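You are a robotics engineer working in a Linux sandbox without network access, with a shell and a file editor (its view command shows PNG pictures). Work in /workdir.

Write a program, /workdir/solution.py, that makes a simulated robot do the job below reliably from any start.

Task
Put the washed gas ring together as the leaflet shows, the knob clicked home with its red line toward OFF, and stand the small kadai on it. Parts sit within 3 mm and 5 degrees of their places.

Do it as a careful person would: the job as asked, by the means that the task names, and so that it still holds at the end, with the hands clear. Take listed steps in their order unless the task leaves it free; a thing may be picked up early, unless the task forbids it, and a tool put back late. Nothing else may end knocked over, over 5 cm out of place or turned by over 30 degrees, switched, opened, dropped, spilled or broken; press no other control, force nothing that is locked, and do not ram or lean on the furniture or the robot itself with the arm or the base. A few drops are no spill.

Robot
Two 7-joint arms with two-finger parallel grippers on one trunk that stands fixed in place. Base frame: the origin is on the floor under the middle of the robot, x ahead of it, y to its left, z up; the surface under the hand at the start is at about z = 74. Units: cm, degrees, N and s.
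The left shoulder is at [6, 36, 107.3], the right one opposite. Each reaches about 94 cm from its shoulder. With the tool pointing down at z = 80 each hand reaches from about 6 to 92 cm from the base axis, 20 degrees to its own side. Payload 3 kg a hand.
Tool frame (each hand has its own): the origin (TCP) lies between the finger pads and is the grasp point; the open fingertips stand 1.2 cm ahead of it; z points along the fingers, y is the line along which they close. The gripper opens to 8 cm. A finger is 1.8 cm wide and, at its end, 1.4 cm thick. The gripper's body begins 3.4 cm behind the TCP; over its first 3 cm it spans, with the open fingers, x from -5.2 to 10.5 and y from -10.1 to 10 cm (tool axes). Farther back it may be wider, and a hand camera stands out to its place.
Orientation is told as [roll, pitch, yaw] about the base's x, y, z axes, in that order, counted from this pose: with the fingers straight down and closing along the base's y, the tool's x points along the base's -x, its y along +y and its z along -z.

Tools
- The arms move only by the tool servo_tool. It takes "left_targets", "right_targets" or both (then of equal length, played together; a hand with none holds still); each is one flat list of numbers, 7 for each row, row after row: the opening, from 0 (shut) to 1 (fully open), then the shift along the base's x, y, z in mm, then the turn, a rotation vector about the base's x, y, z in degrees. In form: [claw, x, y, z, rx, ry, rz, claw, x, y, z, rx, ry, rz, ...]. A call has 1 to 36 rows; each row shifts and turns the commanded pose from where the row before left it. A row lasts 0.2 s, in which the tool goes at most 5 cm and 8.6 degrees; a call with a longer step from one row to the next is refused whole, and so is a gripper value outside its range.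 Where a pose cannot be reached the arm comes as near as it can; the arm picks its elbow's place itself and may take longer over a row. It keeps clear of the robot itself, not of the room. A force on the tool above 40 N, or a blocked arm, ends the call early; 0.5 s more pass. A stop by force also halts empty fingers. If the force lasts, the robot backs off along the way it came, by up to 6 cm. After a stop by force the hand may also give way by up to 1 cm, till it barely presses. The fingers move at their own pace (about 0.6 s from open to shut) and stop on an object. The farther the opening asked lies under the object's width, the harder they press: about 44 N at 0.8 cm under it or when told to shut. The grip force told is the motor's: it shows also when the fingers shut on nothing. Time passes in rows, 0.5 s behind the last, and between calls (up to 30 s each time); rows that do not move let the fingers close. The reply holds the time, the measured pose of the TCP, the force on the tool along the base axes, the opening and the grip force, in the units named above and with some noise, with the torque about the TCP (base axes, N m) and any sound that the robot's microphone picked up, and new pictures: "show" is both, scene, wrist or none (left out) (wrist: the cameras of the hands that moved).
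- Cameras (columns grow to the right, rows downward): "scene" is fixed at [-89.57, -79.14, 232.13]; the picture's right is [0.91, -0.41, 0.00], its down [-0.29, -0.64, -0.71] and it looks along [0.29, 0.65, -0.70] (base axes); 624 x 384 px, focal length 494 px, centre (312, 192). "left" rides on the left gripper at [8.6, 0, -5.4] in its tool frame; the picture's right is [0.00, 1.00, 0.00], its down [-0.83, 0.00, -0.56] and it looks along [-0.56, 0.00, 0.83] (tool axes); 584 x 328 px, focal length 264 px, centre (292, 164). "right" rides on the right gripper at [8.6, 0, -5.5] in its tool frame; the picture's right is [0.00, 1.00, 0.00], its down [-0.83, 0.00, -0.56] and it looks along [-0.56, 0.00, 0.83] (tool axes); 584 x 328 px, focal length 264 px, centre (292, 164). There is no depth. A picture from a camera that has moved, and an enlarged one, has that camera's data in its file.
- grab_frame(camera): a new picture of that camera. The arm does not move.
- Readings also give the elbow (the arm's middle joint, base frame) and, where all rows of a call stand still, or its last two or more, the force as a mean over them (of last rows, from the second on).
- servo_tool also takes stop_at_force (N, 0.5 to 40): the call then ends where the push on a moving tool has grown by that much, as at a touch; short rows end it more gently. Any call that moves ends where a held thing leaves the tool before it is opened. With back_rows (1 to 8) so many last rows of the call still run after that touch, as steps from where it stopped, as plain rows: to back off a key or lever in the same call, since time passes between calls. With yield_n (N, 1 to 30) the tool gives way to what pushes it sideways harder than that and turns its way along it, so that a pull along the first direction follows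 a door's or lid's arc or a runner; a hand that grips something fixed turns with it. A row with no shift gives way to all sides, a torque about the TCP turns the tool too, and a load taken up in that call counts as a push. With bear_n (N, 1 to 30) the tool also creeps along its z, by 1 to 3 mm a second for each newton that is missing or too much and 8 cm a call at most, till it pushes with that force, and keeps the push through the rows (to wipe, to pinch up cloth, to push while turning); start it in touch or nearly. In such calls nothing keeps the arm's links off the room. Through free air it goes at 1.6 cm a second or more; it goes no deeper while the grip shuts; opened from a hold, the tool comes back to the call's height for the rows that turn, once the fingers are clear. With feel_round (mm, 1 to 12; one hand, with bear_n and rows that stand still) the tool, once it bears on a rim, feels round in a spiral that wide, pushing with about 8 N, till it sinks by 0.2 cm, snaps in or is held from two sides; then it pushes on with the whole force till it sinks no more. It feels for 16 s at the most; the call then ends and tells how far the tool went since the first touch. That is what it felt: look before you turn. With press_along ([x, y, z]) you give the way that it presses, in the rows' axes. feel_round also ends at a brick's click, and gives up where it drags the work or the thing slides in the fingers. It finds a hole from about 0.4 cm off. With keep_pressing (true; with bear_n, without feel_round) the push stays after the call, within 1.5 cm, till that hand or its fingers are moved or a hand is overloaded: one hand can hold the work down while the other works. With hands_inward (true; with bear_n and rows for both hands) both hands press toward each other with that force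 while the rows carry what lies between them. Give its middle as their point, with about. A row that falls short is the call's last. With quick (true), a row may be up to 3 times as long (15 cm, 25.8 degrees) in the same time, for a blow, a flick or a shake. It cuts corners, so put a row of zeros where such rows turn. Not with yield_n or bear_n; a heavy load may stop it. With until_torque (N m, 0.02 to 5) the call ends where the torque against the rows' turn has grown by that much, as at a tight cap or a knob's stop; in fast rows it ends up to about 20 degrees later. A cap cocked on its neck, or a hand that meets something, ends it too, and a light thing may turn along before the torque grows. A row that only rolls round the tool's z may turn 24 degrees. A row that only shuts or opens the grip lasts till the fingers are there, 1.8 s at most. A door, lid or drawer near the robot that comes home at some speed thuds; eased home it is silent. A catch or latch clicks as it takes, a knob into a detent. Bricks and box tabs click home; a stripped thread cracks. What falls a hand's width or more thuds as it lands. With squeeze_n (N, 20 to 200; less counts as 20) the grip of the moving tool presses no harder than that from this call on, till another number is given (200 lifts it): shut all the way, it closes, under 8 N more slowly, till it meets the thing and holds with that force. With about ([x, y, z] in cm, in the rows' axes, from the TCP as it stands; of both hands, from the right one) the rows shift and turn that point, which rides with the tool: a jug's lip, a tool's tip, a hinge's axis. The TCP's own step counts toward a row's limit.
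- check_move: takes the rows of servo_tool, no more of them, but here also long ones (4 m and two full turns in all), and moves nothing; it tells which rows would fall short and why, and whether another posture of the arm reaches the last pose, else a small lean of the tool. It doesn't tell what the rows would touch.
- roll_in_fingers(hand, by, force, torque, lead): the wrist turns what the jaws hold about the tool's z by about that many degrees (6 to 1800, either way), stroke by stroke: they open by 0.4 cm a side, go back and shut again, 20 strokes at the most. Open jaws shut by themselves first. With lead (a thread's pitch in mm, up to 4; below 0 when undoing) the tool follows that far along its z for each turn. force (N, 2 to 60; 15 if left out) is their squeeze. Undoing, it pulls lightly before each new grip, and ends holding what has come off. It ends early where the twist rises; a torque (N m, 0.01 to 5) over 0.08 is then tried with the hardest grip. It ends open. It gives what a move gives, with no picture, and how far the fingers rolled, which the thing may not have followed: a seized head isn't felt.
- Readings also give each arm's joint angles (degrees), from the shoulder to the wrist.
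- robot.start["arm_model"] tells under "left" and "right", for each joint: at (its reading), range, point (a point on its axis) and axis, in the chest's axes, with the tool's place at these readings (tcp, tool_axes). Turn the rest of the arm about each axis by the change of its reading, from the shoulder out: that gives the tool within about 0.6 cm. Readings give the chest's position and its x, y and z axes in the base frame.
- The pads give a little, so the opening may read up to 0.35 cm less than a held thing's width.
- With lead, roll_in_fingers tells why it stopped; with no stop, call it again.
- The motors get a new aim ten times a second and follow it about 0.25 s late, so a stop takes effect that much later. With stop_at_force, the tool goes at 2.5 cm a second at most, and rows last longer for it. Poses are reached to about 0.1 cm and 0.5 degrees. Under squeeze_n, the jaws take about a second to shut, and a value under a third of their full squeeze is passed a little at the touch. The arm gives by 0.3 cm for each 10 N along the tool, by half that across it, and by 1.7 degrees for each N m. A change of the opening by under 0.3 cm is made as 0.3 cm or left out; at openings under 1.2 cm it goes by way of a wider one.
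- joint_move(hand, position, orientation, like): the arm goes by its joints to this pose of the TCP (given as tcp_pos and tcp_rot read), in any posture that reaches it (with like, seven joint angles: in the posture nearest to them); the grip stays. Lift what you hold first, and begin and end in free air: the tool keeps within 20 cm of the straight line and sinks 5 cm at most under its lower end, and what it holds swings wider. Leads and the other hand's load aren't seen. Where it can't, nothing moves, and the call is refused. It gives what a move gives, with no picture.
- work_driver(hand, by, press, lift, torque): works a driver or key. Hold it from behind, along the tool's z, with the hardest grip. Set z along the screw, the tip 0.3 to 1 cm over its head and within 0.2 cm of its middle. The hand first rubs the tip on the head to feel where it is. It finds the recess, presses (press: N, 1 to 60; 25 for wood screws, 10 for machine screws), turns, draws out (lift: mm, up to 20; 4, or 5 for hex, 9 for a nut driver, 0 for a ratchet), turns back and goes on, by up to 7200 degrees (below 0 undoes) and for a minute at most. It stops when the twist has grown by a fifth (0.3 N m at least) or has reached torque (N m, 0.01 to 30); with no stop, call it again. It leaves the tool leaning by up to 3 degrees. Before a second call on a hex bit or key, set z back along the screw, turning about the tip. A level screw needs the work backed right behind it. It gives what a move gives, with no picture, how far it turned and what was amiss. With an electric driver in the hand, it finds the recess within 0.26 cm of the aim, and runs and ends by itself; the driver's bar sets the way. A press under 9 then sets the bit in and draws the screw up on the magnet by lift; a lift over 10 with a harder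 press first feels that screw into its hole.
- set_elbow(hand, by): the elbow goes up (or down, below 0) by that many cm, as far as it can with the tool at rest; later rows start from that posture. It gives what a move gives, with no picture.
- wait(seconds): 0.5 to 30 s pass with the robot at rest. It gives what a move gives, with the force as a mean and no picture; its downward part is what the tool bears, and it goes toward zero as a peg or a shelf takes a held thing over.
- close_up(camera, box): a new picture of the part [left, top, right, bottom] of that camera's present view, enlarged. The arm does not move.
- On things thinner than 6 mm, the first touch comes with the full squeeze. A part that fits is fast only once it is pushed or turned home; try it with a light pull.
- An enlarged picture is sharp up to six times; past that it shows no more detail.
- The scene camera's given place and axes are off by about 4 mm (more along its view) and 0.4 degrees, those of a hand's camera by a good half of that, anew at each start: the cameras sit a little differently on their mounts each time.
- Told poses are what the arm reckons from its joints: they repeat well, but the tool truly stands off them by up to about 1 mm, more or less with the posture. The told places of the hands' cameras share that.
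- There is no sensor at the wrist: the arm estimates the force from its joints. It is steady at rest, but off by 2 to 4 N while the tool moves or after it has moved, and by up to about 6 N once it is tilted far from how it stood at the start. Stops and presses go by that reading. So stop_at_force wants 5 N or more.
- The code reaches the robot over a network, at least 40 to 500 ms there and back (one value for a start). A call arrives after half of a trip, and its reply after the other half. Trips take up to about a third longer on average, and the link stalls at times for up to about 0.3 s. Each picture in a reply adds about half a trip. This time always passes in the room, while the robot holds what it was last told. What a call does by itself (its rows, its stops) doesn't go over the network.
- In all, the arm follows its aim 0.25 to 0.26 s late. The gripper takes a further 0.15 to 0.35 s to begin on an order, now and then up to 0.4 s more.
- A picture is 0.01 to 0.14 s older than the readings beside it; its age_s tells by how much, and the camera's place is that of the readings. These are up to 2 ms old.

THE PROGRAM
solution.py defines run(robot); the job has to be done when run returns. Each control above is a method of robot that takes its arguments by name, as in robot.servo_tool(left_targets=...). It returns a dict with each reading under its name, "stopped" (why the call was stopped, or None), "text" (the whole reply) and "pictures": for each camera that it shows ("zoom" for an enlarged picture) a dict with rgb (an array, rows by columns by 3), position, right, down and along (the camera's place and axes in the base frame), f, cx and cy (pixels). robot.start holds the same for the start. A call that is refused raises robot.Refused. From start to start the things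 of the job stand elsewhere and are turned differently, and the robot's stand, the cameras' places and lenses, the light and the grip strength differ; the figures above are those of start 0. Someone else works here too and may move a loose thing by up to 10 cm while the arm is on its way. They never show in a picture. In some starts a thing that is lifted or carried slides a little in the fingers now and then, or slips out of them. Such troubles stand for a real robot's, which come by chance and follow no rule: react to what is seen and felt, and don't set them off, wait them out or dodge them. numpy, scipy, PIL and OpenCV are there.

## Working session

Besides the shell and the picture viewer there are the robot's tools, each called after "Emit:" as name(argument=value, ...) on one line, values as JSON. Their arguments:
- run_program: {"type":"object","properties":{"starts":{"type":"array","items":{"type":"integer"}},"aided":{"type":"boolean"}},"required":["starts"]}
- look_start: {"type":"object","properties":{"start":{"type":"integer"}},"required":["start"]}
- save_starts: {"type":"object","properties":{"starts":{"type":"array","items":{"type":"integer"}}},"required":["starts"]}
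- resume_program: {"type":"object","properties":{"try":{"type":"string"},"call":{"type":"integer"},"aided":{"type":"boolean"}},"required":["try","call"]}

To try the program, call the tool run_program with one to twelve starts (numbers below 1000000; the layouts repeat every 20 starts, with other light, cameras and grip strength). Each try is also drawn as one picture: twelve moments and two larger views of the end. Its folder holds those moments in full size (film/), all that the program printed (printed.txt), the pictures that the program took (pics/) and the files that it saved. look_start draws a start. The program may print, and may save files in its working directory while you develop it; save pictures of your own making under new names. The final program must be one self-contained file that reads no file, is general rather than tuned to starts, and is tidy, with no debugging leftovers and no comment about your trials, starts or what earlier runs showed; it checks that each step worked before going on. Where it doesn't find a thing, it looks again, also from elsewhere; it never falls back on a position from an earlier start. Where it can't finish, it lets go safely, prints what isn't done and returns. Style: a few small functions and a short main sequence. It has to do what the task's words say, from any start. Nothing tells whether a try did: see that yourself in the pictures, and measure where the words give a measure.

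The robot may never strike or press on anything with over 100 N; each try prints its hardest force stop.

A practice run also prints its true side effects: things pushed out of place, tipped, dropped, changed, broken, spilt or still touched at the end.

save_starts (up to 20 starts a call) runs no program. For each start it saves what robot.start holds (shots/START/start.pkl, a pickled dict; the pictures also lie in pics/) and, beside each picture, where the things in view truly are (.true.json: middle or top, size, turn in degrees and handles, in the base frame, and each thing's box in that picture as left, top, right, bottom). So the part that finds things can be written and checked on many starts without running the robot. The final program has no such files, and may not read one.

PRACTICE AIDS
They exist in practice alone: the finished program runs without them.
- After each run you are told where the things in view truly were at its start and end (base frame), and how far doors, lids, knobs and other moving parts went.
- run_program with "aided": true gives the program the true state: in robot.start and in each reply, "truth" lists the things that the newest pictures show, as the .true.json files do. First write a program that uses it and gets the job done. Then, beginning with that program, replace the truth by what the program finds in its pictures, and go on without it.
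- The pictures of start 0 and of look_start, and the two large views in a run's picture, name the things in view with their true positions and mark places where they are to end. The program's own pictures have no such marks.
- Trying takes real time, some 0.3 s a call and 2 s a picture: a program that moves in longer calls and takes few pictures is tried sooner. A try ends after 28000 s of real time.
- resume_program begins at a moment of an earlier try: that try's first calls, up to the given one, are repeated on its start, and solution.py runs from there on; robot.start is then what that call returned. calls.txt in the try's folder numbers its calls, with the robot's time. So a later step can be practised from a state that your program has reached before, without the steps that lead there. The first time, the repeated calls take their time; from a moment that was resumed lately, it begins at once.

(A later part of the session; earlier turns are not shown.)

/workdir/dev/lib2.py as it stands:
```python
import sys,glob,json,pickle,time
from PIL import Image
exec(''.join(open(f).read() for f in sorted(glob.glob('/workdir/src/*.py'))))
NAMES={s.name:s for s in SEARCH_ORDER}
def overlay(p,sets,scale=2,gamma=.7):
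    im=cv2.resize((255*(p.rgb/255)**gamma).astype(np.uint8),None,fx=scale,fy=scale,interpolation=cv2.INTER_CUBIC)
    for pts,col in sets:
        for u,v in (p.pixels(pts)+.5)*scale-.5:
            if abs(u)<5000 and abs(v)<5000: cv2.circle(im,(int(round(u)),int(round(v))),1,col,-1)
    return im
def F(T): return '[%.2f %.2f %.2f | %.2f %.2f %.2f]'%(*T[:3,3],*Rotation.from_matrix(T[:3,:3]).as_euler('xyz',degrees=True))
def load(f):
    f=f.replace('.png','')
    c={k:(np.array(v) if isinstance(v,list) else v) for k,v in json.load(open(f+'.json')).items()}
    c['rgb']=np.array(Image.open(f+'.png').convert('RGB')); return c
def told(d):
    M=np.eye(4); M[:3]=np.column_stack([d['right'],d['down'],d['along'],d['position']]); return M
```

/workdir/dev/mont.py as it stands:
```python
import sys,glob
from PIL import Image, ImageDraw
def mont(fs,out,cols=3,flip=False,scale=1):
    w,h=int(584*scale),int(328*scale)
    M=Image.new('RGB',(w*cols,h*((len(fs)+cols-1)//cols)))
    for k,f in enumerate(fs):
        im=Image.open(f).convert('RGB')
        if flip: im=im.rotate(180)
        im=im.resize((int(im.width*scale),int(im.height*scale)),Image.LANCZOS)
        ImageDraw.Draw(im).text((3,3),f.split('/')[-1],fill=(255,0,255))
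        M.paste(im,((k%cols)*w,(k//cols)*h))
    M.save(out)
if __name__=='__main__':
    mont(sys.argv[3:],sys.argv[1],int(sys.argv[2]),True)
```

```bash
cd /workdir; cat src/d_hands.py src/e_table.py
```

```text
# ---------------------------------------------------------------- the hands
# A hand's frame has its origin at the TCP, z toward the wrist and the camera on the side of -x.

CAMERA_MOUNT = pose(-8.55, 0, 5.44, pitch=-34.2) @ pose(roll=180, yaw=90)
FINGER_EDGES = np.vstack([line(ends[:3], ends[3:], 14) for ends in [
    (-0.857, 1.405, -1.037, -0.85, 1.424, 0.333), (-0.833, 0.944, -0.995, -0.84, 0.943, 0.322),
    (-0.862, 0.8, 0.477, 0.648, 0.798, 0.483), (0.814, 0.654, 0.493, 0.783, -0.064, 0.488),
    (0.896, 0.004, 0.51, 0.913, 0.001, -0.263), (-0.747, 0.827, -1.158, -0.719, 0.016, -1.161),
    (-0.85, 1.541, 0.446, -0.94, 2.107, 1.425), (0.941, 0.808, 0.481, 0.981, 1.054, 0.908)]])
BODY = [block(-2.2, 2.2, -10.3, 10.3, 3.4, 11), block(-11.2, -2, -1.9, 1.9, 4.9, 10), block(2, 5.4, -1.9, 1.9, 4.6, 9)]
SHOULDER, ARM_REACH, STIFFNESS = (6, 36, 107.3), 70, 33


def fingers(width):
    return [block(-1, 1, side * (width / 2 + inner), side * (width / 2 + outer), bottom, top) for side in (-1, 1)
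            for inner, outer, bottom, top in ((0, 1.5, -1.2, 0.5), (0.7, 2.7, 0.5, 3.5))]


class Setback(Exception):
    """Something did not go as meant; the step may be tried again."""


class Hand:
    def __init__(self, robot, name):
        self.robot, self.name = robot, name
        self.side = 1 if name == "left" else -1
        self.shoulder = np.multiply(SHOULDER, (1, self.side, 1))
        self.read(robot.start)
        self.opening, self.mount = self.width, CAMERA_MOUNT
        self.taken_from = None      # while it holds a part: its pose as it took it
        self.calibrate(robot.start["pictures"][name])

    def read(self, reply):
        self.pose = pose(*reply[self.name + "_tcp_pos"], *reply[self.name + "_tcp_rot"])
        self.force = np.array(reply[self.name + "_force"])
        self.width = reply[self.name + "_grip_width"]
        return reply

    def calibrate(self, data):
        """Finds where the camera truly sits from how it sees the fingers."""
        edges = FINGER_EDGES + [0, self.width / 2, 0]
        edges = np.vstack([edges, edges * [1, -1, 1]])
        picture, shifts = Picture(data, self.mount), grid(span(0.8, 0.05), span(0.8, 0.05), span(1, 0.1))
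        places = shifted(pose(), shifts @ self.mount[:3, :3].T)
        guess = places[picture.agreement(edges, places).argmax()]
        self.mount = inv(picture.fit(edges, guess, (0.3, 0.3, 0.3, 0.05, 0.05, 0.5), self.mount)) @ self.mount

    def bearing(self, place):
        """The yaw at which the wrist is in the middle of its range there."""
        return bearing_of(place[:2, 3] - self.shoulder[:2]) - 45 * self.side

    def twist(self, place):
        return wrap(yaw_of(place) - self.bearing(place))

    def stretch(self, place):
        """The distance from the shoulder to the wrist."""
        x, y, z = apply(place, (0, 0, 20.7)) - self.shoulder
        return np.hypot(np.hypot(x, y) - 8.8, z)

    def figures(self, place):
        roll, pitch, _ = Rotation.from_matrix(place[:3, :3]).as_euler("xyz", degrees=True)
        return np.r_[place[:3, 3], roll, pitch, self.bearing(place) + self.twist(place)]

    def rows(self, start, end, shares):
        """Rows through these shares of the way, turning as the wrist's range allows."""
        start, end = self.figures(start), self.figures(end)
        way = [pose(*(start + share * (end - start))) for share in shares]
        return [[self.opening / 8, *10 * (b[:3, 3] - a[:3, 3]),
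                 *Rotation.from_matrix(b[:3, :3] @ a[:3, :3].T).as_rotvec(degrees=True)] for a, b in zip(way, way[1:])]

    def targets(self, rows):
        return {self.name + "_targets": np.ravel(rows).tolist()}

    def can_reach(self, places):
        rows = [row for a, b in zip([self.pose, *places], places) for row in self.rows(a, b, np.linspace(0, 1, 4))]
        return "every row is in reach" in self.robot.check_move(**self.targets(rows))["text"]

    def play(self, rows, **options):
        for first in range(0, len(rows), 36):
            reply = self.read(self.robot.servo_tool(**self.targets(rows[first:first + 36]), **options))
            if self.taken_from is not None and (self.width < 0.15 or "left the tool" in (reply["stopped"] or "")):
                self.taken_from = None
                raise Setback("the part has slipped out of the fingers")
            if reply["stopped"]:
                break
        return reply

    def move(self, target, pace=3.0):
        """Goes smoothly through free air, at about pace cm a row."""
        change = self.figures(target) - self.figures(self.pose)
        time = np.linspace(0, 1, 3 + int(max(norm(change[:3]) / pace, abs(change[3:]).sum() / 5.4)))
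        reply = self.play(self.rows(self.pose, target, [*(time * time * (3 - 2 * time)), 1]))
        if reply["stopped"] or distance(self.pose, target) > 1.5:
            raise Setback(f"the {self.name} hand did not arrive: {reply['stopped'] or 'out of reach'}")

    def travel(self, target, height):
        """Goes up to the height, over to the target and down to it; a short way it goes straight."""
        change = self.figures(target) - self.figures(self.pose)
        if norm(change[:2]) > 2 or abs(change[3:]).sum() > 15:
            if self.pose[2, 3] < height - 1:
                self.move(raised(self.pose, height - self.pose[2, 3]))
            if target[2, 3] < height - 1:
                self.move(raised(target, height - target[2, 3]))
        self.move(target)

    def feel(self, target, pace, short=0.0):
        """Goes down slowly, stopping at a touch; says whether it got to within short of the target."""
        for _ in range(3):
            count = 2 + int(distance(self.pose, target) / pace)
            stopped = self.play(self.rows(self.pose, target, np.linspace(0, 1, count)), stop_at_force=7)["stopped"]
            if not stopped or self.pose[2, 3] - target[2, 3] < short:
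                break
        return self.pose[2, 3] - target[2, 3] < short

    def open_to(self, opening):
        self.opening = opening
        self.play([[opening / 8, 0, 0, 0, 0, 0, 0]] * 2)

    def let_go(self, opening, back):
        """Opens the fingers and draws them back along their length."""
        self.taken_from = None
        self.open_to(opening)
        self.move(self.pose @ pose(z=3), pace=0.7)
        self.move(self.pose @ pose(z=back - 3))

    def look(self):
        return Picture(self.robot.grab_frame(camera=self.name)["pictures"][self.name], self.pose @ self.mount)

    def close_up(self, picture, points):
        """An enlarged picture of where these points show."""
        pixels, size = picture.pixels(points), np.array(picture.rgb.shape[1::-1])
        middle = (pixels.min(0) + pixels.max(0)) / 2
        half = size / 2 * np.clip(((np.ptp(pixels, axis=0) + 30) / size).max(), 0.3, 1)
        middle = np.clip(middle, half, size - half)
        box = np.r_[middle - half, middle + half].round().astype(int).tolist()
        return Picture(self.robot.close_up(camera=self.name, box=box)["pictures"]["zoom"], picture.camera)

    def park(self):
        place = pose(34, 56 * self.side, 110)
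        if distance(self.pose, place) > 3:
            self.travel(place, 102)


# ---------------------------------------------------------------- what is where

SEEN = 0.45
VIEWPOINTS = [{"left": (53, 42), "right": (53, -14)}, {"left": (68, 30), "right": (66, -8)},
              {"left": (40, 20), "right": (42, -34)}, {"left": (58, 60), "right": (64, -34)}]
SEARCH_ORDER = [STOVE, POT_REST, DRIP_TRAY, KADAI, FLAME_RING, KNOB, BASE, TOP]
LYING = (0.5, 0.5, 0.05, 0.1, 0.1, 0.5)
FREE = (0.3, 0.3, 0.3, 1, 1, 2)
HELD = (0.2, 0.04, 0.2, 0.3, 1, 2)
PINCHED = (0.2, 0.04, 0.2, 0.3, 1, 0.3)
SPREAD = {LYING: (0.6, 0.6, 0.1, 0.2, 0.2, 1), FREE: (0.8, 0.8, 0.3, 3, 3, 4),
          HELD: (0.7, 0.1, 0.8, 0.6, 10, 3), PINCHED: (0.7, 0.1, 0.8, 0.6, 10, 0.5)}


class Table:
    """The places of the things, as last seen."""

    def __init__(self):
        self.places, self.trays = {}, []

    def in_the_way(self, shape, hand):
        """All that may hide the shape from the hand's camera."""
        things = [(other.solids, place) for other, place in self.places.items() if other is not shape]
        return things + [(fingers(hand.width), hand.pose)]

    def obstacles(self, shape):
        """Points on the edges of all but the shape."""
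        things = [apply(place, other.edges[:, 0]) for other, place in self.places.items() if other is not shape]
        rims = [apply(place, rectangle(x - inset, y - inset, TRAY_RIM)[:, 0])
                for place, x, y in self.trays for inset in (0, 0.6)]
        return np.vstack(things + rims)

    def top(self, but=None):
        """The height of the highest thing."""
        return self.obstacles(but)[:, 2].max()

    def level(self, points):
        """The height of what a thing would stand on at these points."""
        level = np.full(len(points), TABLE_Z)
        for place, x, y in self.trays:
            level[(abs(apply(inv(place), points)[:, :2]) < (x, y)).all(1)] = TABLE_Z + TRAY_FLOOR
        if STOVE in self.places:
            level[side_gap(np.array(STOVE.solids[0]), apply(inv(self.places[STOVE]), points)) < 0] = PLATE_Z
        return level

    def standing_places(self, picture, shape, middle, reach):
        """Places in view, round the middle, where the shape could stand on the table or on the stove."""
        steps = span(reach, min(1.6 * picture.pixel_size(pose(*middle, TABLE_Z)), 0.3))
        points = grid(steps, steps) + (*middle, 0)
        points[:, 2] = PLATE_Z if shape is STOVE else self.level(points)
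        return shifted(pose(), points[picture.shows(points)])

    def taken(self, shape, place):
        """Whether the middle of another thing is there."""
        middles = [apply(where, (*BURNER, 0) if other is STOVE else (0, 0, 0))
                   for other, where in self.places.items() if other is not shape]
        return any(norm(middle[:2] - place[:2, 3]) < 3 for middle in middles)

    def search(self, hand, picture, shape, middle, reach):
        """The best sighting of the shape standing within reach of the middle."""
        places = self.standing_places(picture, shape, middle, reach)
        guesses = [best_turn(picture, shape, place) for place in likely_places(picture, shape, places)
                   if not self.taken(shape, place)]
        return best_of(measure(picture, shape, guess, self.in_the_way(shape, hand), LYING, least=0.55) for guess in guesses)

    def survey(self, hands, shapes):
        """Looks for the shapes from above, from further places as long as one is missing."""
        for shape in shapes:
            self.places.pop(shape, None)
        views = []
        for viewpoints in VIEWPOINTS:
            for hand in hands:
                if hand.pose[2, 3] < 102:
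                    hand.park()
            for hand in hands:
                hand.opening = 8
                hand.travel(pose(*viewpoints[hand.name], 113.5, pitch=25), 110)
            pictures = [hand.look() for hand in hands]
            views += pictures
            if len(self.trays) < 2:
                self.trays = find_trays(views)
            for shape in [shape for shape in SEARCH_ORDER if shape in shapes and shape not in self.places]:
                score, place = best_of(self.search(hand, picture, shape, picture.camera[:2, 3], 50)
                                       for hand, picture in zip(hands, pictures))
                if score > SEEN:
                    self.places[shape] = place
            if all(shape in self.places for shape in shapes):
                break

    def sharpen(self, hand, picture, shape, guess, slack, pivot=None):
        """Measures the shape once more, in an enlarged picture."""
        others = self.in_the_way(shape, hand)
        edges = picture.visible(shape.sharp, shape, guess, others)
        enlarged = hand.close_up(picture, apply(guess, edges[:, 0]))
        edges = enlarged.visible(edges, shape, guess, others)
        place = enlarged.fit(edges, guess, slack, pivot)
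        self.places[shape] = enlarged.fit(edges, upright(place), LYING) if slack is FREE and tilt_of(place) < 2.5 else place
        return self.places[shape]

    def refine(self, hand, picture, shape, slack=FREE):
        """Measures the shape anew where it was; says whether it is there."""
        before, others = self.places[shape], self.in_the_way(shape, hand)
        guesses = [before] if shape is STOVE or not shape.period else [before, best_turn(picture, shape, before)]
        score, place = best_of(measure(picture, shape, guess, others, slack, SPREAD[slack]) for guess in guesses)
        if score > SEEN:
            self.sharpen(hand, picture, shape, place, slack)
        return score > SEEN

    def find_again(self, hand, picture, shape, slack=FREE):
        """Measures the shape anew where it was, or else near there."""
        if not self.refine(hand, picture, shape, slack):
            score, place = self.search(hand, picture, shape, self.places[shape][:2, 3], 12)
            if score < SEEN:
                raise Setback(f"the {shape.name} is not where it was")
            self.sharpen(hand, picture, shape, place, slack)
        return self.places[shape]

    def find_in_hand(self, hand, picture, step, held):
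        """The pose of the part in the hand, which may have slid from where it was held."""
        shape, slack = step.part, PINCHED if step.width < 1 else HELD
        score, place = measure(picture, shape, hand.pose @ held, self.in_the_way(shape, hand), slack, SPREAD[slack], hand.pose)
        if score < SEEN:
            raise Setback(f"the {shape.name} is not seen in the hand")
        now = inv(self.sharpen(hand, picture, shape, place, slack, hand.pose)) @ hand.pose
        if shape is KADAI:      # its handles may be out of view, but the fingers stay on the same spot of its wall
            now = pose(yaw=bearing_of(inv(held)[:2, 3]) - bearing_of(now[:2, 3])) @ now
        return inv(now)


def find_trays(pictures):
    """The drying trays: the pose of each, half its length and half its width."""
    xs, ys = np.arange(10, 100, 0.25), np.arange(-70, 95, 0.25)
    points = grid(xs, ys, [TABLE_Z + TRAY_RIM]).reshape(len(ys), len(xs), 3)
    mask = np.max([cv2.remap(tray_colour(picture.rgb), np.float32(picture.pixels(points)), None, cv2.INTER_LINEAR)
                   for picture in pictures], axis=0) > 0.6
    mask = cv2.morphologyEx(np.uint8(mask), cv2.MORPH_OPEN, np.ones((3, 3)))
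    boxes = [cv2.minAreaRect(np.float32(points[contour[:, 0, 1], contour[:, 0, 0], :2]))
             for contour in cv2.findContours(mask, cv2.RETR_EXTERNAL, cv2.CHAIN_APPROX_SIMPLE)[0]]
    return [(pose(*middle, TABLE_Z, yaw=angle), size[0] / 2, size[1] / 2) for middle, size, angle in boxes if min(size) > 15]
```

```bash
cd /workdir; cat src/f_job.py; cat dev/hooks.py; cat dev/build.sh dev/sum.sh; cat dev/m1.py
```

```text
# ---------------------------------------------------------------- choosing a grip

def clearance(place, opening, points):
    """The least gap between the points and a hand that comes down to this place."""
    points = apply(inv(place), points)
    points = points[(points[:, 2] > -3) & (norm(points[:, :2], axis=1) < 14)]
    gaps = [np.maximum(side_gap(solid, points), solid[6] - points[:, 2]) for solid in np.array(BODY + fingers(opening))]
    return np.min(gaps, initial=2)


def strain(hand, place, opening, obstacles):
    """How awkward it is for the hand to work at this place."""
    tight = max(0, 1.2 - clearance(place, opening, obstacles))
    far = max(0, hand.stretch(place) - ARM_REACH + 12)
    twist = hand.twist(place)
    return 15 * tight ** 3 + 0.05 * far ** 2 + (twist / 110) ** 6 + ((twist - 45 * hand.side) / 150) ** 2


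def ways_to_carry(hand, table, step):
    """Each way for this hand to take the part to its seat, easiest first: effort, grip and seat."""
    place, obstacles, ways = table.places[step.part], table.obstacles(step.part), []
    seats = [table.places[STOVE] @ step.seat @ pose(yaw=turn) for turn in range(0, 360, step.part.period or 30)]
    for grip in step.grips:
        pick = place @ grip
        effort = strain(hand, pick, step.opening, obstacles) + norm(hand.figures(pick) - hand.figures(hand.pose)) ** 0.5 / 10
        for seat in seats:
            turn = abs(hand.figures(seat @ grip)[5] - hand.figures(pick)[5])
            ways.append((effort + turn / 100 + strain(hand, seat @ grip, step.opening, obstacles), grip, seat))
    return sorted(ways, key=lambda way: way[0])


def choose_grip(hands, table, step):
    """The hand, its pose on the part, and the part's pose on its seat; the other hand is parked."""
    ways = {hand: ways_to_carry(hand, table, step) for hand in hands}
    ranking = sorted(hands, key=lambda hand: ways[hand][0][0])
    for hand, other in (ranking, ranking[::-1]):
        other.park()
        for _, grip, seat in ways[hand][:15]:
            pick, put = table.places[step.part] @ grip, seat @ grip
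            if hand.can_reach([pick @ pose(z=step.hover), pick, raised(pick, 12), put @ pose(*step.peek), put]):
                return hand, grip, seat
    raise Setback(f"no hand reaches both the {step.part.name} and its place")


# ---------------------------------------------------------------- fitting one part

def approach(hands, table, step):
    """Brings a hand over the part, following it if it is moved; gives the hand, its grip and the seat."""
    for _ in range(6):
        hand, grip, seat = choose_grip(hands, table, step)
        hand.opening, before = step.opening, table.places[step.part]
        hand.travel(before @ grip @ pose(z=step.hover), table.top() + 4)
        change = inv(before) @ table.find_again(hand, hand.look(), step.part)
        if norm(change[:3, 3]) < 0.5 and abs(yaw_of(change)) < 5 and tilt_of(change) < 5:
            return hand, grip, seat
    raise Setback(f"the {step.part.name} is not seen steadily")


def pick_up(hand, table, step, grip):
    """Takes the part; gives its pose in the hand."""
    place = table.places[step.part]
    hand.move(place @ grip @ pose(z=3.5))
    if not table.refine(hand, hand.look(), step.part) or distance(table.places[step.part], place) > 0.4:
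        raise Setback(f"the {step.part.name} has been moved")
    if not hand.feel(table.places[step.part] @ grip, 0.25, short=0.4):
        raise Setback(f"something is in the way at the {step.part.name}")
    hand.open_to(0)
    if abs(hand.width - step.width) > 0.3:
        raise Setback(f"the fingers did not close on the {step.part.name}")
    hand.taken_from = hand.pose
    hand.move(raised(hand.pose, 2), pace=0.5)
    return table.find_in_hand(hand, hand.look(), step, inv(grip))


def seat_now(table, step, seat):
    """The seat, turned like this one, on the mate as it was last seen."""
    own = table.places[STOVE] @ step.seat
    turn = wrap(yaw_of(seat) - yaw_of(own))
    turn = turn - wrap(turn, step.part.period) if step.part.period else turn
    x, y = (own if step.mate is STOVE else table.places[step.mate])[:2, 3]
    return pose(x, y, PLATE_Z + step.seat[2, 3], yaw=yaw_of(own) + turn)


def line_up(hand, table, step, seat, held):
    """Brings the part over its seat by sight; gives the hand's pose for seating it, and its pose in the hand."""
    hand.travel(seat @ inv(held) @ pose(*step.peek), table.top(step.part) + 2 + hand.pose[2, 3] - (hand.pose @ held)[2, 3])
    picture = hand.look()
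    held = table.find_in_hand(hand, picture, step, held)
    table.find_again(hand, picture, step.mate, LYING)
    seat = seat_now(table, step, seat)
    hand.move(raised(seat @ inv(held), 3.2))
    held = table.find_in_hand(hand, hand.look(), step, held)
    return seat @ inv(held), held


def press_home(hand, limit):
    """Pushes down by little steps till there is a click; says whether there was one."""
    at_rest = hand.force[2]
    for _ in range(20):
        clicked = hand.play([[0, 0, 0, -1.2, 0, 0, 0]]).get("heard")
        if clicked or hand.force[2] - at_rest > limit:
            break
    hand.move(raised(hand.pose, max(0, hand.force[2] - at_rest) / STIFFNESS))
    return bool(clicked)


def set_down(hand, step, target):
    """Lowers the part onto its seat; says whether it went home."""
    if step.press:
        return all(hand.feel(raised(target, z), 0.2, short=0.4) for z in (2, 1, 0.3)) and press_home(hand, step.press)
    return all(hand.feel(raised(target, z), 0.2, short=0.35) for z in (2, 1, -0.05))


def is_seated(hand, table, step):
    place = table.find_again(hand, hand.look(), step.part)
    error = inv(seat_now(table, step, place)) @ place
    return norm(error[:2, 3]) < 0.2 and abs(error[2, 3]) < 0.3 and tilt_of(error) < 3.5 and abs(yaw_of(error)) < 3


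def fit_part(hands, table, step):
    """One try at taking the part to its seat; says whether it sits right."""
    hand, grip, seat = approach(hands, table, step)
    held = pick_up(hand, table, step, grip)
    for _ in range(3):
        target, held = line_up(hand, table, step, seat, held)
        if set_down(hand, step, target):
            break
        hand.move(raised(hand.pose, 3))
    else:
        raise Setback(f"the {step.part.name} does not go onto its seat")
    table.places[step.part] = upright(hand.pose @ held)
    hand.let_go(step.opening, step.hover)
    return is_seated(hand, table, step)


def free_hands(hands, table, step):
    """Puts back what a hand still holds and lifts the hands clear."""
    for hand in hands:
        if hand.taken_from is not None:
            hand.travel(raised(hand.taken_from, 3), hand.taken_from[2, 3] + table.top(step.part) - TABLE_Z + 2)
            hand.feel(hand.taken_from, 0.2)
        if hand.pose[2, 3] < 100:
            hand.let_go(max(step.opening, hand.width), 8)


def do_step(hands, table, step):
    """Fits the part, looking for it anew after each setback; says whether it sits right."""
    for _ in range(10):
        try:
            if step.part not in table.places:
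                free_hands(hands, table, step)
                table.survey(hands, [later.part for later in STEPS[STEPS.index(step):]])
            if step.part not in table.places:
                return False
            if fit_part(hands, table, step):
                return True
        except Setback as setback:
            print(setback)
            table.places.pop(step.part, None)
    return False


def run(robot):
    hands, table = [Hand(robot, "left"), Hand(robot, "right")], Table()
    table.survey(hands, SEARCH_ORDER)
    to_do = list(STEPS)
    while to_do and do_step(hands, table, to_do[0]):
        to_do.pop(0)
    if to_do:
        free_hands(hands, table, to_do[0])
        print("Not done:", ", ".join(step.part.name for step in to_do))
    for hand in hands:
        hand.park()


# ================= dev hooks
import pickle, time as _time, traceback
from PIL import Image
_KEY={'single':STOVE,'drip':DRIP_TRAY,'base':BASE,'flame':FLAME_RING,'burner top':TOP,'pot rest':POT_REST,'ring knob':KNOB,'kadai':KADAI}
_S={'truth':{},'n':0,'t':0,'log':[],'calls':0}
def _truth(r):
    for t in r.get('truth') or []:
        for k,s in _KEY.items():
            if k in t['name']:
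                c=t['centre']; z=t['foot_top_z'][0]; y=t['yaw']+90
                _S['truth'][s]=({STOVE:pose(c[0],c[1],80,yaw=y)@pose(-9.8,-4.2),POT_REST:pose(c[0],c[1],z,yaw=y+45),KNOB:pose(c[0],c[1],z,yaw=y+90)}.get(s,pose(c[0],c[1],z,yaw=y)),t['tilt'])
class _Robot:
    def __init__(s,r): s._r=r; s.start=r.start; s.Refused=r.Refused; _truth(r.start)
    def __getattr__(s,n):
        def f(**k):
            r=getattr(s._r,n)(**k); _truth(r); _S['t']=r.get('t',_S['t']); _S['calls']+=1
            if n=='servo_tool': _S['at']=r[('left' if 'left_targets' in k else 'right')+'_tcp_pos']
            if r.get('stopped') or r.get('heard'): _p('   !',n,(r.get('stopped') or '')[:90],r.get('heard'))
            if n=='check_move' and 'every row' not in r['text']: _p('   check',r['text'][:150])
            return r
        return f
def _p(*a): print('%6.1f #%d'%(_S['t'],_S['calls']),*a)
def _f(T): return '[%.2f %.2f %.2f | %.1f %.1f %.1f]'%(*T[:3,3],*Rotation.from_matrix(T[:3,:3]).as_euler('xyz',degrees=True))
def _err(s,T):
    if s not in _S['truth']: return ''
    U,tilt=_S['truth'][s]
    return ' err %s yaw %.1f truetilt %s'%((T[:3,3]-U[:3,3]).round(2),wrap(yaw_of(T)-yaw_of(U),s.period) if s.period else 0,tilt)
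def _wrap(owner,name,after):
    g=globals(); fn=getattr(owner,name) if owner else g[name]
    def w(*a,**k):
        r=fn(*a,**k); after(r,*a,**k); return r
    setattr(owner,name,w) if owner else g.__setitem__(name,w)
def _draw(p,sets,tag):
    im=(255*(p.rgb/255)**.7).astype(np.uint8)
    for pts,col in sets:
        for u,v in p.pixels(pts):
            if abs(u)<5000 and abs(v)<5000: cv2.circle(im,(int(round(u)),int(round(v))),1,col,-1)
    _S['n']+=1; Image.fromarray(im).save('o%03d_%s.jpg'%(_S['n'],tag.replace(' ','_')),quality=88); return 'o%03d'%_S['n']
_wrap(None,'best_of',lambda r,x:_S.__setitem__('score',r[0]))
_wrap(None,'measure',lambda r,*a,**k:_S.__setitem__('score',r[0]))
_wrap(Hand,'close_up',lambda r,*a:_S.__setitem__('zoom',r))
def _sharp(r,table,hand,picture,shape,guess,slack,pivot=None):
    z=_S['zoom']; oth=table.in_the_way(shape,hand); e=z.visible(shape.sharp,shape,r,oth)
    n=_draw(z,[(apply(r,e[:,0]),(255,0,255))],shape.name)
    _p('   see',hand.name[0],n,shape.name,'score %.2f vis %.2f'%(_S['score'],len(e)/len(shape.sharp)),_f(r),_err(shape,r))
    if SAVE: _S['log'].append(dict(name=shape.name,place=r,others=oth,truth=_S['truth'].get(shape),hand=hand.pose,opening=hand.opening,zoom=dict(rgb=z.rgb.astype(np.uint8),f=z.f,cx=z.centre[0]+.5,cy=z.centre[1]+.5),full=dict(rgb=picture.rgb.astype(np.uint8),f=picture.f,cx=picture.centre[0]+.5,cy=picture.centre[1]+.5),camera=z.camera))
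_wrap(Table,'sharpen',_sharp)
_wrap(Table,'refine',lambda r,t,h,p,s,*a:r or _p('   NOT FOUND',s.name,'%.2f'%_S['score'],_draw(p,[(apply(t.places[s],s.edges[:,0]),(255,0,255))],'lost '+s.name)))
_wrap(Table,'find_in_hand',lambda r,t,h,p,s,held:(norm(r[:3,3]-held[:3,3])>.12 or norm(r[:3,:3]-held[:3,:3])>.04) and _p('   held',_f(r),'was',_f(held),'w',h.width))
_wrap(Table,'survey',lambda r,t,hands,shapes:[_p('survey',s.name,_f(t.places[s])+_err(s,t.places[s]) if s in t.places else 'MISSING '+(_f(_S['truth'][s][0])+str(_S['truth'][s][1]) if s in _S['truth'] else '')) for s in shapes])
_wrap(Table,'search',lambda r,t,h,p,s,m,reach:reach<20 and _p('      search',h.name,s.name,'%.2f'%r[0],r[1] is not None and _f(r[1])))
_wrap(None,'find_trays',lambda r,v:_p('trays',[(_f(a),round(x*2,1),round(y*2,1)) for a,x,y in r]))
_wrap(None,'choose_grip',lambda r,hands,t,step,*a:_p('grip',step.part.name,r[0].name,_f(t.places[step.part]@r[1]),'seat',_f(r[2]),'clear %.1f'%clearance(t.places[step.part]@r[1],step.opening,t.obstacles(step.part))))
_wrap(Hand,'feel',lambda r,h,T,*a,**k:(not r or norm(h.pose[:3,3]-T[:3,3])>.15) and _p('   feel off',(h.pose[:3,3]-T[:3,3]).round(2),'F',h.force))
_wrap(Hand,'open_to',lambda r,h,o:o<8 and _p('   open',o,'w',h.width,'F',h.force))
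_wrap(None,'is_seated',lambda r,h,t,step:_p('SEATED' if r else 'NOT SEATED',step.part.name,_f(inv(seat_now(t,step,t.places[step.part]))@t.places[step.part]),_true_err(step)))
def _true_err(step):
    if step.part not in _S['truth']: return ''
    E=inv(_S['truth'][STOVE][0]@step.seat)@_S['truth'][step.part][0]
    return 'TRUE %s yaw %.0f tilt %s'%(E[:3,3].round(2),wrap(yaw_of(E),step.part.period) if step.part.period else 0,_S['truth'][step.part][1])
_play=Hand.play
def _pl(h,rows,**k):
    r=_play(h,rows,**k)
    if len(rows)==1: _p('   row',h.pose[:3,3].round(2),h.force,h.width)
    return r
Hand.play=_pl
_sb=Setback.__init__
def _sbi(s,*a): _sb(s,*a); _p('SETBACK',*a,_S.get('at'))
Setback.__init__=_sbi
_run=run
def run(robot):
    t0=_time.process_time()
    try: _run(_Robot(robot))
    except Exception: traceback.print_exc(file=__import__('sys').stdout)
    if SAVE: pickle.dump(_S['log'],open('log.pkl','wb'))
    _p('END cpu %.0f'%(_time.process_time()-t0)); print(' '*1500)
cd /workdir; cat src/*.py > solution.py
if [ "$1" != final ]; then echo "SAVE=${1:-0}" >> solution.py; cat dev/hooks.py >> solution.py; fi
python3 -c "
import numpy as np
exec(open('solution.py').read())
print('ok',len(open('solution.py').read().splitlines()))"
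# summary of runs: sum.sh 014 [pattern]
for d in /workdir/runs/$1_*; do echo "== $(basename $d)"; grep -E "${2:-SETBACK|NOT SEATED|NOT FOUND|Traceback|Error|Not done|END|MISSING|limit|thud|SEATED kadai}" $d/printed.txt | cut -c1-${3:-150}; done
exec(open('dev/lib2.py').read())
np.set_printoptions(suppress=True,precision=2)
def in_view(p,places,members,place,hand,w):
    places={**places,**{a:place@b for a,b in members}}; out=[]
    for part,seat in members:
        pts=apply(places[part],part.sharp[:,0]); ok=p.shows(pts)&~p.hidden(pts,fingers(w),hand,.15)
        for o,wh in places.items(): ok&=~p.hidden(pts,o.solids,wh,-.03 if o is part else .15)
        out.append(apply(seat,part.sharp[ok]))
    return out
R={}; rng=np.random.default_rng(0)
for f in sorted(glob.glob('runs/016_*/log.pkl')):
    L=pickle.load(open(f,'rb')); truth={}; seen=set()
    for i,e in enumerate(L):
        sh=NAMES[e['name']]
        if e['truth'] is not None: truth[sh]=e['truth'][0]
        if i and e['opening']==0 and L[i-1]['name']!=e['name'] and np.allclose(L[i-1]['camera'],e['camera']):
            part=NAMES[L[i-1]['name']]; k=[s.part for s in STEPS].index(part); step=STEPS[k]
            if k in seen: continue
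            seen.add(k); S=truth[STOVE]; p=Picture(e['full'],e['camera'])
            held=inv(e['hand'])@L[i-1]['place']; herr=L[i-1]['place'][:3,3]-L[i-1]['truth'][0][:3,3]
            for vn in('bare','all','nodrip'):
                mem=[(STOVE,pose())]+[(s.part,pose(*s.seat[:3,3],yaw=yaw_of(inv(S)@truth[s.part]))) for s in STEPS[:k] if vn!='bare' and(vn=='all' or s.part is not DRIP_TRAY)]
                pl={s.part:S@s.seat for s in STEPS[:k]}; pl[part]=L[i-1]['place']
                g=S@pose(*rng.normal(size=2)*.15,yaw=rng.normal()*.3)
                ed=np.vstack(in_view(p,pl,mem,g,e['hand'],step.width))
                if len(ed)<10: continue
                pv=g@pose(*step.seat[:3,3])
                for zn,sl in(('soft',(.5,.5,.05,.1,.1,.5)),('tight',(.5,.5,.01,.02,.02,.5))):
                    P=p.climb(ed,g,(.6,.6,0,0,0,1),pv); P=p.fit(ed,P,sl,pv)
                    d=(P@step.seat)[:3,3]-(S@step.seat)[:3,3]; H=upright(e['hand'])[:3,:3]
                    R.setdefault((k,part.name,vn,zn),[]).append([*(H.T@d),wrap(yaw_of(P)-yaw_of(S)),p.agreement(ed,P[None])[0],len(ed)])
for k in sorted(R):
    if k[0]<1 and k[2]!='bare' or k[0]<2 and k[2]=='nodrip': continue
    print('%-12s %-6s %-5s'%k[1:],len(R[k]),np.mean(R[k],0),np.std(R[k],0)[:4],'min %.2f'%np.min(R[k],0)[4])
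```

View /workdir/start0/pics/000_scene.png

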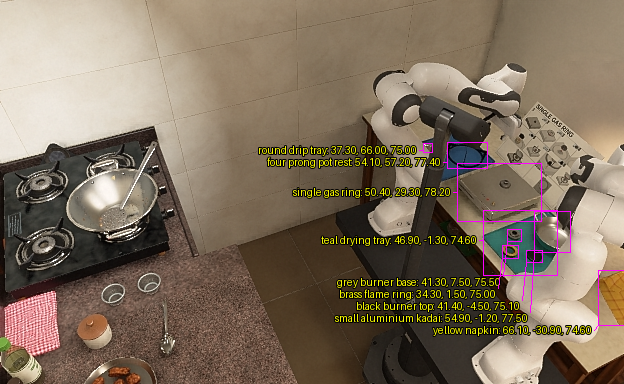

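```bash
cd /workdir; ls runs | tail -8; ls runs/016_start0; cat runs/016_start0/printed.txt | cut -c1-190 | head -90; cat dev/lib2.py; cat dev/ov.py
```

```text
015_start1
015_start3
016_start0
016_start2
016_start3
016_start4
016_start5
016_start6
calls.txt
film
film.png
log.pkl
o001_drip_tray.jpg
o002_drip_tray.jpg
o003_drip_tray.jpg
o004_drip_tray.jpg
o005_stove.jpg
o006_drip_tray.jpg
o007_drip_tray.jpg
o008_burner_base.jpg
o009_burner_base.jpg
o010_burner_base.jpg
o011_burner_base.jpg
o012_stove.jpg
o013_burner_base.jpg
o014_burner_base.jpg
o015_burner_base.jpg
o016_burner_base.jpg
o017_burner_base.jpg
o018_burner_base.jpg
o019_stove.jpg
o020_burner_base.jpg
o021_burner_base.jpg
o022_flame_ring.jpg
o023_flame_ring.jpg
o024_flame_ring.jpg
o025_flame_ring.jpg
o026_burner_base.jpg
o027_flame_ring.jpg
o028_flame_ring.jpg
o029_burner_top.jpg
o030_burner_top.jpg
o031_burner_top.jpg
o032_burner_top.jpg
o033_flame_ring.jpg
o034_burner_top.jpg
o035_burner_top.jpg
o036_pot_rest.jpg
o037_pot_rest.jpg
o038_pot_rest.jpg
o039_pot_rest.jpg
o040_drip_tray.jpg
o041_pot_rest.jpg
o042_pot_rest.jpg
o043_knob.jpg
o044_knob.jpg
o045_knob.jpg
o046_knob.jpg
o047_stove.jpg
o048_knob.jpg
o049_knob.jpg
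o050_kadai.jpg
o051_kadai.jpg
o052_kadai.jpg
o053_kadai.jpg
o054_pot_rest.jpg
o055_kadai.jpg
o056_kadai.jpg
pics
printed.txt
solution.py
   6.0 #5 trays [('[46.50 60.50 74.00 | 0.0 0.0 90.0]', 27.5, 35.5), ('[46.62 -1.25 74.00 | 0.0 0.0 0.0]', 35.7, 28.0)]
   6.0 #5 survey stove [40.56 25.09 80.00 | 0.0 -0.0 -0.7] err [-0.04 -0.01 -0.  ] yaw -0.7 truetilt 0
   6.0 #5 survey pot rest [54.07 57.02 74.35 | -0.0 -0.0 -45.0] err [-0.03 -0.18 -0.05] yaw 0.0 truetilt 0
   6.0 #5 survey drip tray [37.28 65.76 74.43 | 0.0 0.0 0.0] err [-0.02 -0.24  0.03] yaw 0.0 truetilt 0
   6.0 #5 survey kadai [54.80 -1.21 74.40 | 0.0 -0.0 0.2] err [-0.1  -0.01  0.  ] yaw 0.2 truetilt 0
   6.0 #5 survey flame ring [34.14 1.39 74.40 | 0.0 0.0 0.0] err [-0.16 -0.11  0.  ] yaw 0.0 truetilt 0
   6.0 #5 survey knob [30.18 -18.52 74.00 | -0.0 -0.0 27.6] err [-0.32 -0.12 -0.  ] yaw 1.6 truetilt 0
   6.0 #5 survey burner base [41.25 7.42 74.40 | -0.0 0.0 0.0] err [-0.05 -0.08  0.  ] yaw 0.0 truetilt 0
   6.0 #5 survey burner top [41.15 -4.62 74.40 | 0.0 -0.0 -0.0] err [-0.25 -0.12 -0.  ] yaw 0.0 truetilt 0
  14.4 #7 grip drip tray left [37.28 65.76 76.13 | 0.0 0.0 0.0] seat [53.20 29.14 80.00 | 0.0 -0.0 -0.7] clear 1.3
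  19.7 #11    see l o001 drip tray score 0.88 vis 0.90 [37.32 65.98 74.36 | -0.0 0.1 -0.1]  err [ 0.02 -0.02 -0.04] yaw 0.0 truetilt 0
  21.9 #14    see l o002 drip tray score 0.88 vis 0.81 [37.33 65.98 74.36 | -0.0 0.0 0.7]  err [ 0.03 -0.02 -0.04] yaw 0.0 truetilt 0
  28.0 #16    open 0 w 5.51 F [ 1.3 -0.6  1.7]
  30.0 #19    see l o003 drip tray score 0.82 vis 0.62 [37.35 65.91 76.38 | -0.2 0.0 0.1]  err [ 0.05  0.01 -0.02] yaw 0.0 truetilt 0
  36.0 #23    see l o004 drip tray score 0.69 vis 0.62 [47.77 29.20 85.02 | 0.2 -0.5 -0.7]  err [ 0.07 -0.    0.02] yaw 0.0 truetilt 0
  36.0 #24    see l o005 stove score 0.79 vis 0.61 [40.65 25.13 79.92 | 0.2 0.0 -0.3]  err [ 0.05  0.03 -0.08] yaw -0.3 truetilt 0
  38.4 #27    see l o006 drip tray score 0.70 vis 0.62 [53.25 29.29 83.14 | -0.1 0.2 -1.5]  err [ 0.05 -0.01  0.04] yaw 0.0 truetilt 0
  49.6 #35    see l o007 drip tray score 0.75 vis 0.90 [53.31 29.25 79.94 | 0.0 0.0 -3.2]  err [ 0.01 -0.05 -0.06] yaw 0.0 truetilt 0
  49.6 #35 SEATED drip tray [0.05 -0.02 -0.06 | 0.0 0.0 0.0] TRUE [ 0.11 -0.01  0.  ] yaw 0 tilt 0
  49.6 #36 grip burner base left [41.25 7.42 76.10 | -0.0 -0.0 -60.0] seat [53.27 29.27 81.13 | 0.2 0.0 -0.3] clear 0.9
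  55.5 #40    see l o008 burner base score 0.74 vis 0.81 [41.35 7.49 74.29 | -0.0 0.0 -0.9]  err [ 0.05 -0.01 -0.11] yaw 0.0 truetilt 0
  57.6 #43    see l o009 burner base score 0.73 vis 0.81 [41.37 7.49 74.29 | 0.0 0.0 -2.4]  err [ 0.07 -0.01 -0.11] yaw 0.0 truetilt 0
  63.9 #45    open 0 w 5.33 F [ 0.8 -2.6  0.6]
  65.9 #48    see l o010 burner base score 0.76 vis 0.68 [41.35 7.51 76.26 | 0.1 0.6 -3.2]  err [ 0.05  0.01 -0.14] yaw 0.0 truetilt 0
  71.1 #52    see l o011 burner base score 0.74 vis 0.68 [53.31 29.24 89.11 | 0.3 0.1 -1.2]  err [ 0.01  0.04 -0.09] yaw 0.0 truetilt 0
  71.1 #53    see l o012 stove score 0.84 vis 0.71 [40.61 25.17 79.93 | 0.4 0.2 -0.4]  err [ 0.01  0.07 -0.07] yaw -0.4 truetilt 0
  73.5 #56    see l o013 burner base score 0.73 vis 0.68 [53.22 29.28 84.42 | 0.0 -0.4 0.1]  err [ 0.02 -0.02 -0.08] yaw 0.0 truetilt 0
  81.2 #60    open 6.8 w 6.84 F [ 1.6 -0.2  1.1]
  84.7 #64    see l o014 burner base score 0.57 vis 0.81 [53.08 29.49 81.37 | -2.5 1.9 -2.5]  err [-0.12  0.19  0.17] yaw 0.0 truetilt 0
  84.7 #64 NOT SEATED burner base [-0.16 0.20 0.17 | -2.5 1.9 0.0] TRUE [ 0.01 -0.01  0.  ] yaw 0 tilt 0
  84.7 #65 grip burner base left [53.14 29.56 83.06 | -3.2 -0.1 -42.4] seat [53.23 29.28 81.11 | 0.4 0.2 -0.4] clear 1.0
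  87.7 #68    see l o015 burner base score 0.65 vis 0.82 [53.20 29.28 81.10 | 0.0 0.0 -2.5]  err [-0.   -0.02 -0.1 ] yaw 0.0 truetilt 0
  89.8 #71    see l o016 burner base score 0.66 vis 0.81 [53.22 29.28 81.09 | 0.0 0.0 -2.2]  err [ 0.02 -0.02 -0.11] yaw 0.0 truetilt 0
  94.0 #72    feel off [ 0.14 -0.04 -0.12] F [ 1.  -0.8  1.7]
  96.2 #73    open 0 w 5.18 F [ 1.2 -0.9  1.6]
  98.2 #76    see l o017 burner base score 0.72 vis 0.62 [53.18 29.35 83.12 | 0.1 0.2 0.7]  err [-0.02 -0.05 -0.08] yaw 0.0 truetilt 0
  98.2 #76    held [-0.14 0.01 -1.57 | -0.1 0.0 42.6] was [0.00 0.00 -1.70 | 0.0 0.0 40.0] w 5.18
 100.5 #79    see l o018 burner base score 0.76 vis 0.61 [53.29 29.25 89.15 | 0.3 0.4 0.6]  err [ 0.09 -0.05 -0.05] yaw 0.0 truetilt 0
 100.5 #80    see l o019 stove score 0.82 vis 0.71 [40.60 25.12 79.94 | 0.3 0.3 -0.4]  err [-0.    0.02 -0.06] yaw -0.4 truetilt 0
 102.9 #83    see l o020 burner base score 0.69 vis 0.62 [53.21 29.17 84.36 | -0.1 -0.3 -1.4]  err [ 0.01 -0.03 -0.04] yaw 0.0 truetilt 0
 110.3 #87    open 6.8 w 6.77 F [-0.1 -1.3  1.6]
 113.9 #91    see l o021 burner base score 0.65 vis 0.82 [53.22 29.23 81.13 | -0.0 0.0 2.2]  err [ 0.02 -0.07 -0.07] yaw 0.0 truetilt 0
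 113.9 #91 SEATED burner base [0.00 -0.00 -0.07 | -0.0 0.0 -0.0] TRUE [ 0.01 -0.01  0.  ] yaw 0 tilt 0
 113.9 #92 grip flame ring left [34.14 1.39 75.90 | 0.0 0.0 -30.0] seat [53.23 29.23 82.70 | 0.3 0.3 -0.4] clear 1.1
 120.0 #96    see l o022 flame ring score 0.93 vis 0.78 [34.32 1.46 74.33 | -0.0 0.0 1.8]  err [ 0.02 -0.04 -0.07] yaw 0.0 truetilt 0
 122.1 #99    see l o023 flame ring score 0.93 vis 0.78 [34.33 1.47 74.32 | -0.0 0.0 0.1]  err [ 0.03 -0.03 -0.08] yaw 0.0 truetilt 0
 128.6 #101    open 0 w 5.69 F [-0.9 -2.1  0.4]
 130.6 #104    see l o024 flame ring score 0.92 vis 0.71 [34.33 1.53 76.26 | 0.0 0.2 -1.0]  err [ 0.03  0.03 -0.14] yaw 0.0 truetilt 0
 136.7 #108    see l o025 flame ring score 0.82 vis 0.71 [53.31 29.20 90.73 | 0.5 0.2 -0.4]  err [ 0.01  0.   -0.07] yaw 0.0 truetilt 1
 136.7 #109    see l o026 burner base score 0.67 vis 0.81 [53.22 29.23 81.14 | 0.0 0.2 1.0]  err [ 0.02 -0.07 -0.06] yaw 0.0 truetilt 0
 139.1 #112    see l o027 flame ring score 0.85 vis 0.71 [53.13 29.27 86.00 | -0.0 0.0 0.2]  err [ 0.03 -0.03 -0.1 ] yaw 0.0 truetilt 0
 147.0 #116    open 7.1 w 7.09 F [ 2.1 -2.   2.5]
 150.5 #120    see l o028 flame ring score 0.82 vis 0.78 [53.21 29.26 82.76 | -0.0 0.0 -4.0]  err [ 0.01 -0.04 -0.04] yaw 0.0 truetilt 0
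 150.5 #120 SEATED flame ring [-0.01 0.03 -0.04 | -0.0 0.0 0.0] TRUE [ 0.01 -0.01  0.  ] yaw 0 tilt 0
 150.5 #121 grip burner top left [41.15 -4.62 76.10 | 0.0 -0.0 -10.0] seat [53.24 29.22 83.40 | 0.3 0.3 -0.4] clear 1.2
 156.7 #125    see l o029 burner top score 0.81 vis 0.70 [41.36 -4.53 74.34 | -0.0 -0.0 3.9]  err [-0.04 -0.03 -0.06] yaw 0.0 truetilt 0
 158.8 #128    see l o030 burner top score 0.80 vis 0.72 [41.36 -4.50 74.34 | -0.0 -0.0 3.0]  err [-0.04 -0.   -0.06] yaw 0.0 truetilt 0
 163.2 #129    feel off [ 0.02 -0.13  0.08] F [ 1.  -2.   1.3]
 165.1 #130    open 0 w 5.76 F [ 1.1 -1.7  1.5]
 167.2 #133    see l o031 burner top score 0.74 vis 0.63 [41.37 -4.58 76.30 | -0.2 -0.6 1.6]  err [0.07 0.02 0.  ] yaw 0.0 truetilt 0
 173.4 #137    see l o032 burner top score 0.75 vis 0.63 [53.37 29.11 91.39 | 0.4 0.4 0.0]  err [ 0.07  0.01 -0.01] yaw 0.0 truetilt 1
 173.4 #138    see l o033 flame ring score 0.80 vis 0.78 [53.23 29.25 82.74 | -0.2 0.3 -3.3]  err [ 0.03 -0.05 -0.06] yaw 0.0 truetilt 0
 175.8 #141    see l o034 burner top score 0.67 vis 0.63 [53.22 29.24 86.70 | 0.1 -0.1 1.3]  err [ 0.02 -0.06 -0.  ] yaw 0.0 truetilt 1
 175.8 #141    held [0.01 0.01 -1.76 | -0.3 -0.5 10.8] was [0.02 0.01 -1.76 | -0.3 -0.5 9.0] w 5.76
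 183.5 #145    open 7.2 w 7.16 F [ 1.1 -0.8  0.8]
 187.0 #149    see l o035 burner top score 0.84 vis 0.72 [53.05 29.27 83.53 | -0.0 -0.0 -0.8]  err [-0.05 -0.03  0.03] yaw 0.0 truetilt 0
 187.0 #149 SEATED burner top [-0.18 0.02 0.03 | -0.0 -0.0 -0.0] TRUE [-0.09 -0.01  0.  ] yaw 0 tilt 0
 187.0 #150 grip pot rest left [49.47 61.61 79.75 | -0.0 -0.0 -45.0] seat [53.22 29.24 79.90 | 0.0 0.4 -45.4] clear 2.0
 192.4 #154    see l o036 pot rest score 0.82 vis 0.84 [54.13 57.25 74.25 | -0.0 0.1 -44.8]  err [ 0.03  0.05 -0.15] yaw 0.2 truetilt 0
 194.8 #157    see l o037 pot rest score 0.80 vis 0.66 [54.16 57.24 74.27 | -0.1 0.1 -44.7]  err [ 0.06  0.04 -0.13] yaw 0.3 truetilt 0
 200.7 #159    open 0 w 0.4 F [-0.4 -0.6  0.8]
 202.7 #162    see l o038 pot rest score 0.78 vis 0.54 [54.06 57.17 76.26 | -0.4 0.0 -45.1]  err [ 0.06 -0.03 -0.04] yaw -0.1 truetilt 0
 208.3 #166    see l o039 pot rest score 0.73 vis 0.54 [53.31 29.19 87.89 | -0.2 0.4 -45.4]  err [ 0.01 -0.01 -0.11] yaw -0.4 truetilt 0
 208.3 #167    see l o040 drip tray score 0.61 vis 0.41 [53.35 29.24 79.83 | -0.1 -0.2 -4.1]  err [ 0.05 -0.06 -0.17] yaw 0.0 truetilt 0
 210.9 #170    see l o041 pot rest score 0.70 vis 0.54 [53.35 29.21 83.21 | 0.1 0.1 -45.4]  err [ 0.05  0.01 -0.09] yaw -0.4 truetilt 0
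 218.8 #174    open 2.8 w 2.81 F [ 1.  -1.6  0.6]
 222.4 #178    see l o042 pot rest score 0.79 vis 0.68 [53.33 29.20 79.90 | -0.0 0.0 -45.5]  err [ 0.03 -0.   -0.1 ] yaw -0.5 truetilt 0
 222.4 #178 SEATED pot rest [0.01 -0.04 -0.10 | -0.0 0.0 -0.1] TRUE [-0.   -0.16  0.  ] yaw 0 tilt 0
 222.4 #179 grip knob left [30.18 -18.52 75.80 | 0.0 0.0 -82.4] seat [40.58 21.82 80.23 | 0.3 -0.3 89.6] clear 1.6
 230.0 #183    see l o043 knob score 0.79 vis 0.73 [30.53 -18.38 73.97 | 0.0 -0.0 26.1]  err [ 0.03  0.02 -0.03] yaw 0.1 truetilt 0
 232.2 #186    see l o044 knob score 0.81 vis 0.72 [30.57 -18.39 73.95 | 0.0 -0.0 26.3]  err [ 0.07  0.01 -0.05] yaw 0.3 truetilt 0
 238.4 #188    open 0 w 2.74 F [ 0.4 -1.5  1.1]
 240.5 #191    see l o045 knob score 0.82 vis 0.55 [30.55 -18.37 76.00 | -0.8 0.1 28.0]  err [-0.05  0.03 -0.  ] yaw 2.0 truetilt 0
 240.5 #191    held [-0.02 0.01 -1.80 | -0.6 0.3 111.8] was [-0.00 0.00 -1.80 | 0.0 0.0 110.0] w 2.74
 246.9 #195    see l o046 knob score 0.79 vis 0.55 [40.73 21.72 88.24 | 0.3 -0.3 90.9]  err [0.03 0.02 0.04] yaw 2.9 truetilt 1
 246.9 #196    see l o047 stove score 0.68 vis 0.24 [40.59 25.12 79.97 | 0.7 0.3 0.3]  err [-0.01  0.02 -0.03] yaw 0.3 truetilt 0
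 249.3 #199    see l o048 knob score 0.80 vis 0.55 [40.62 21.75 83.48 | -0.9 0.1 91.6]  err [ 0.02 -0.05 -0.02] yaw 3.6 truetilt 1
 256.1 #203    row [40.64 21.8  82.29] [ 1.1 -0.7  3.4] 2.74
 257.0 #204    row [40.65 21.8  82.25] [0.8 0.  5.8] 2.74
 257.8 #205    row [40.64 21.79 82.21] [-0.2  0.8  8.4] 2.74
import sys,glob,json,pickle,time
from PIL import Image
exec(''.join(open(f).read() for f in sorted(glob.glob('/workdir/src/*.py'))))
NAMES={s.name:s for s in SEARCH_ORDER}
def overlay(p,sets,scale=2,gamma=.7):
    im=cv2.resize((255*(p.rgb/255)**gamma).astype(np.uint8),None,fx=scale,fy=scale,interpolation=cv2.INTER_CUBIC)
    for pts,col in sets:
        for u,v in (p.pixels(pts)+.5)*scale-.5:
            if abs(u)<5000 and abs(v)<5000: cv2.circle(im,(int(round(u)),int(round(v))),1,col,-1)
    return im
def F(T): return '[%.2f %.2f %.2f | %.2f %.2f %.2f]'%(*T[:3,3],*Rotation.from_matrix(T[:3,:3]).as_euler('xyz',degrees=True))
def load(f):
    f=f.replace('.png','')
    c={k:(np.array(v) if isinstance(v,list) else v) for k,v in json.load(open(f+'.json')).items()}
    c['rgb']=np.array(Image.open(f+'.png').convert('RGB')); return c
def told(d):
    M=np.eye(4); M[:3]=np.column_stack([d['right'],d['down'],d['along'],d['position']]); return M
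import sys,glob; sys.path.insert(0,'dev')
from mont import mont
d=sys.argv[1]; fs=sorted(glob.glob(f'runs/{d}/o*.jpg'))
if len(sys.argv)>2:
    want=[]
    for a in sys.argv[2:]:
        if a[0].isdigit():
            x=[int(v) for v in a.split('-')]; want+=[f for f in fs if x[0]<=int(f.split('/')[-1][1:4])<=x[-1]]
        else: want+=[f for f in fs if a in f]
    fs=want
mont(fs,'pics/a.png',3 if len(fs)>4 else 2)
```

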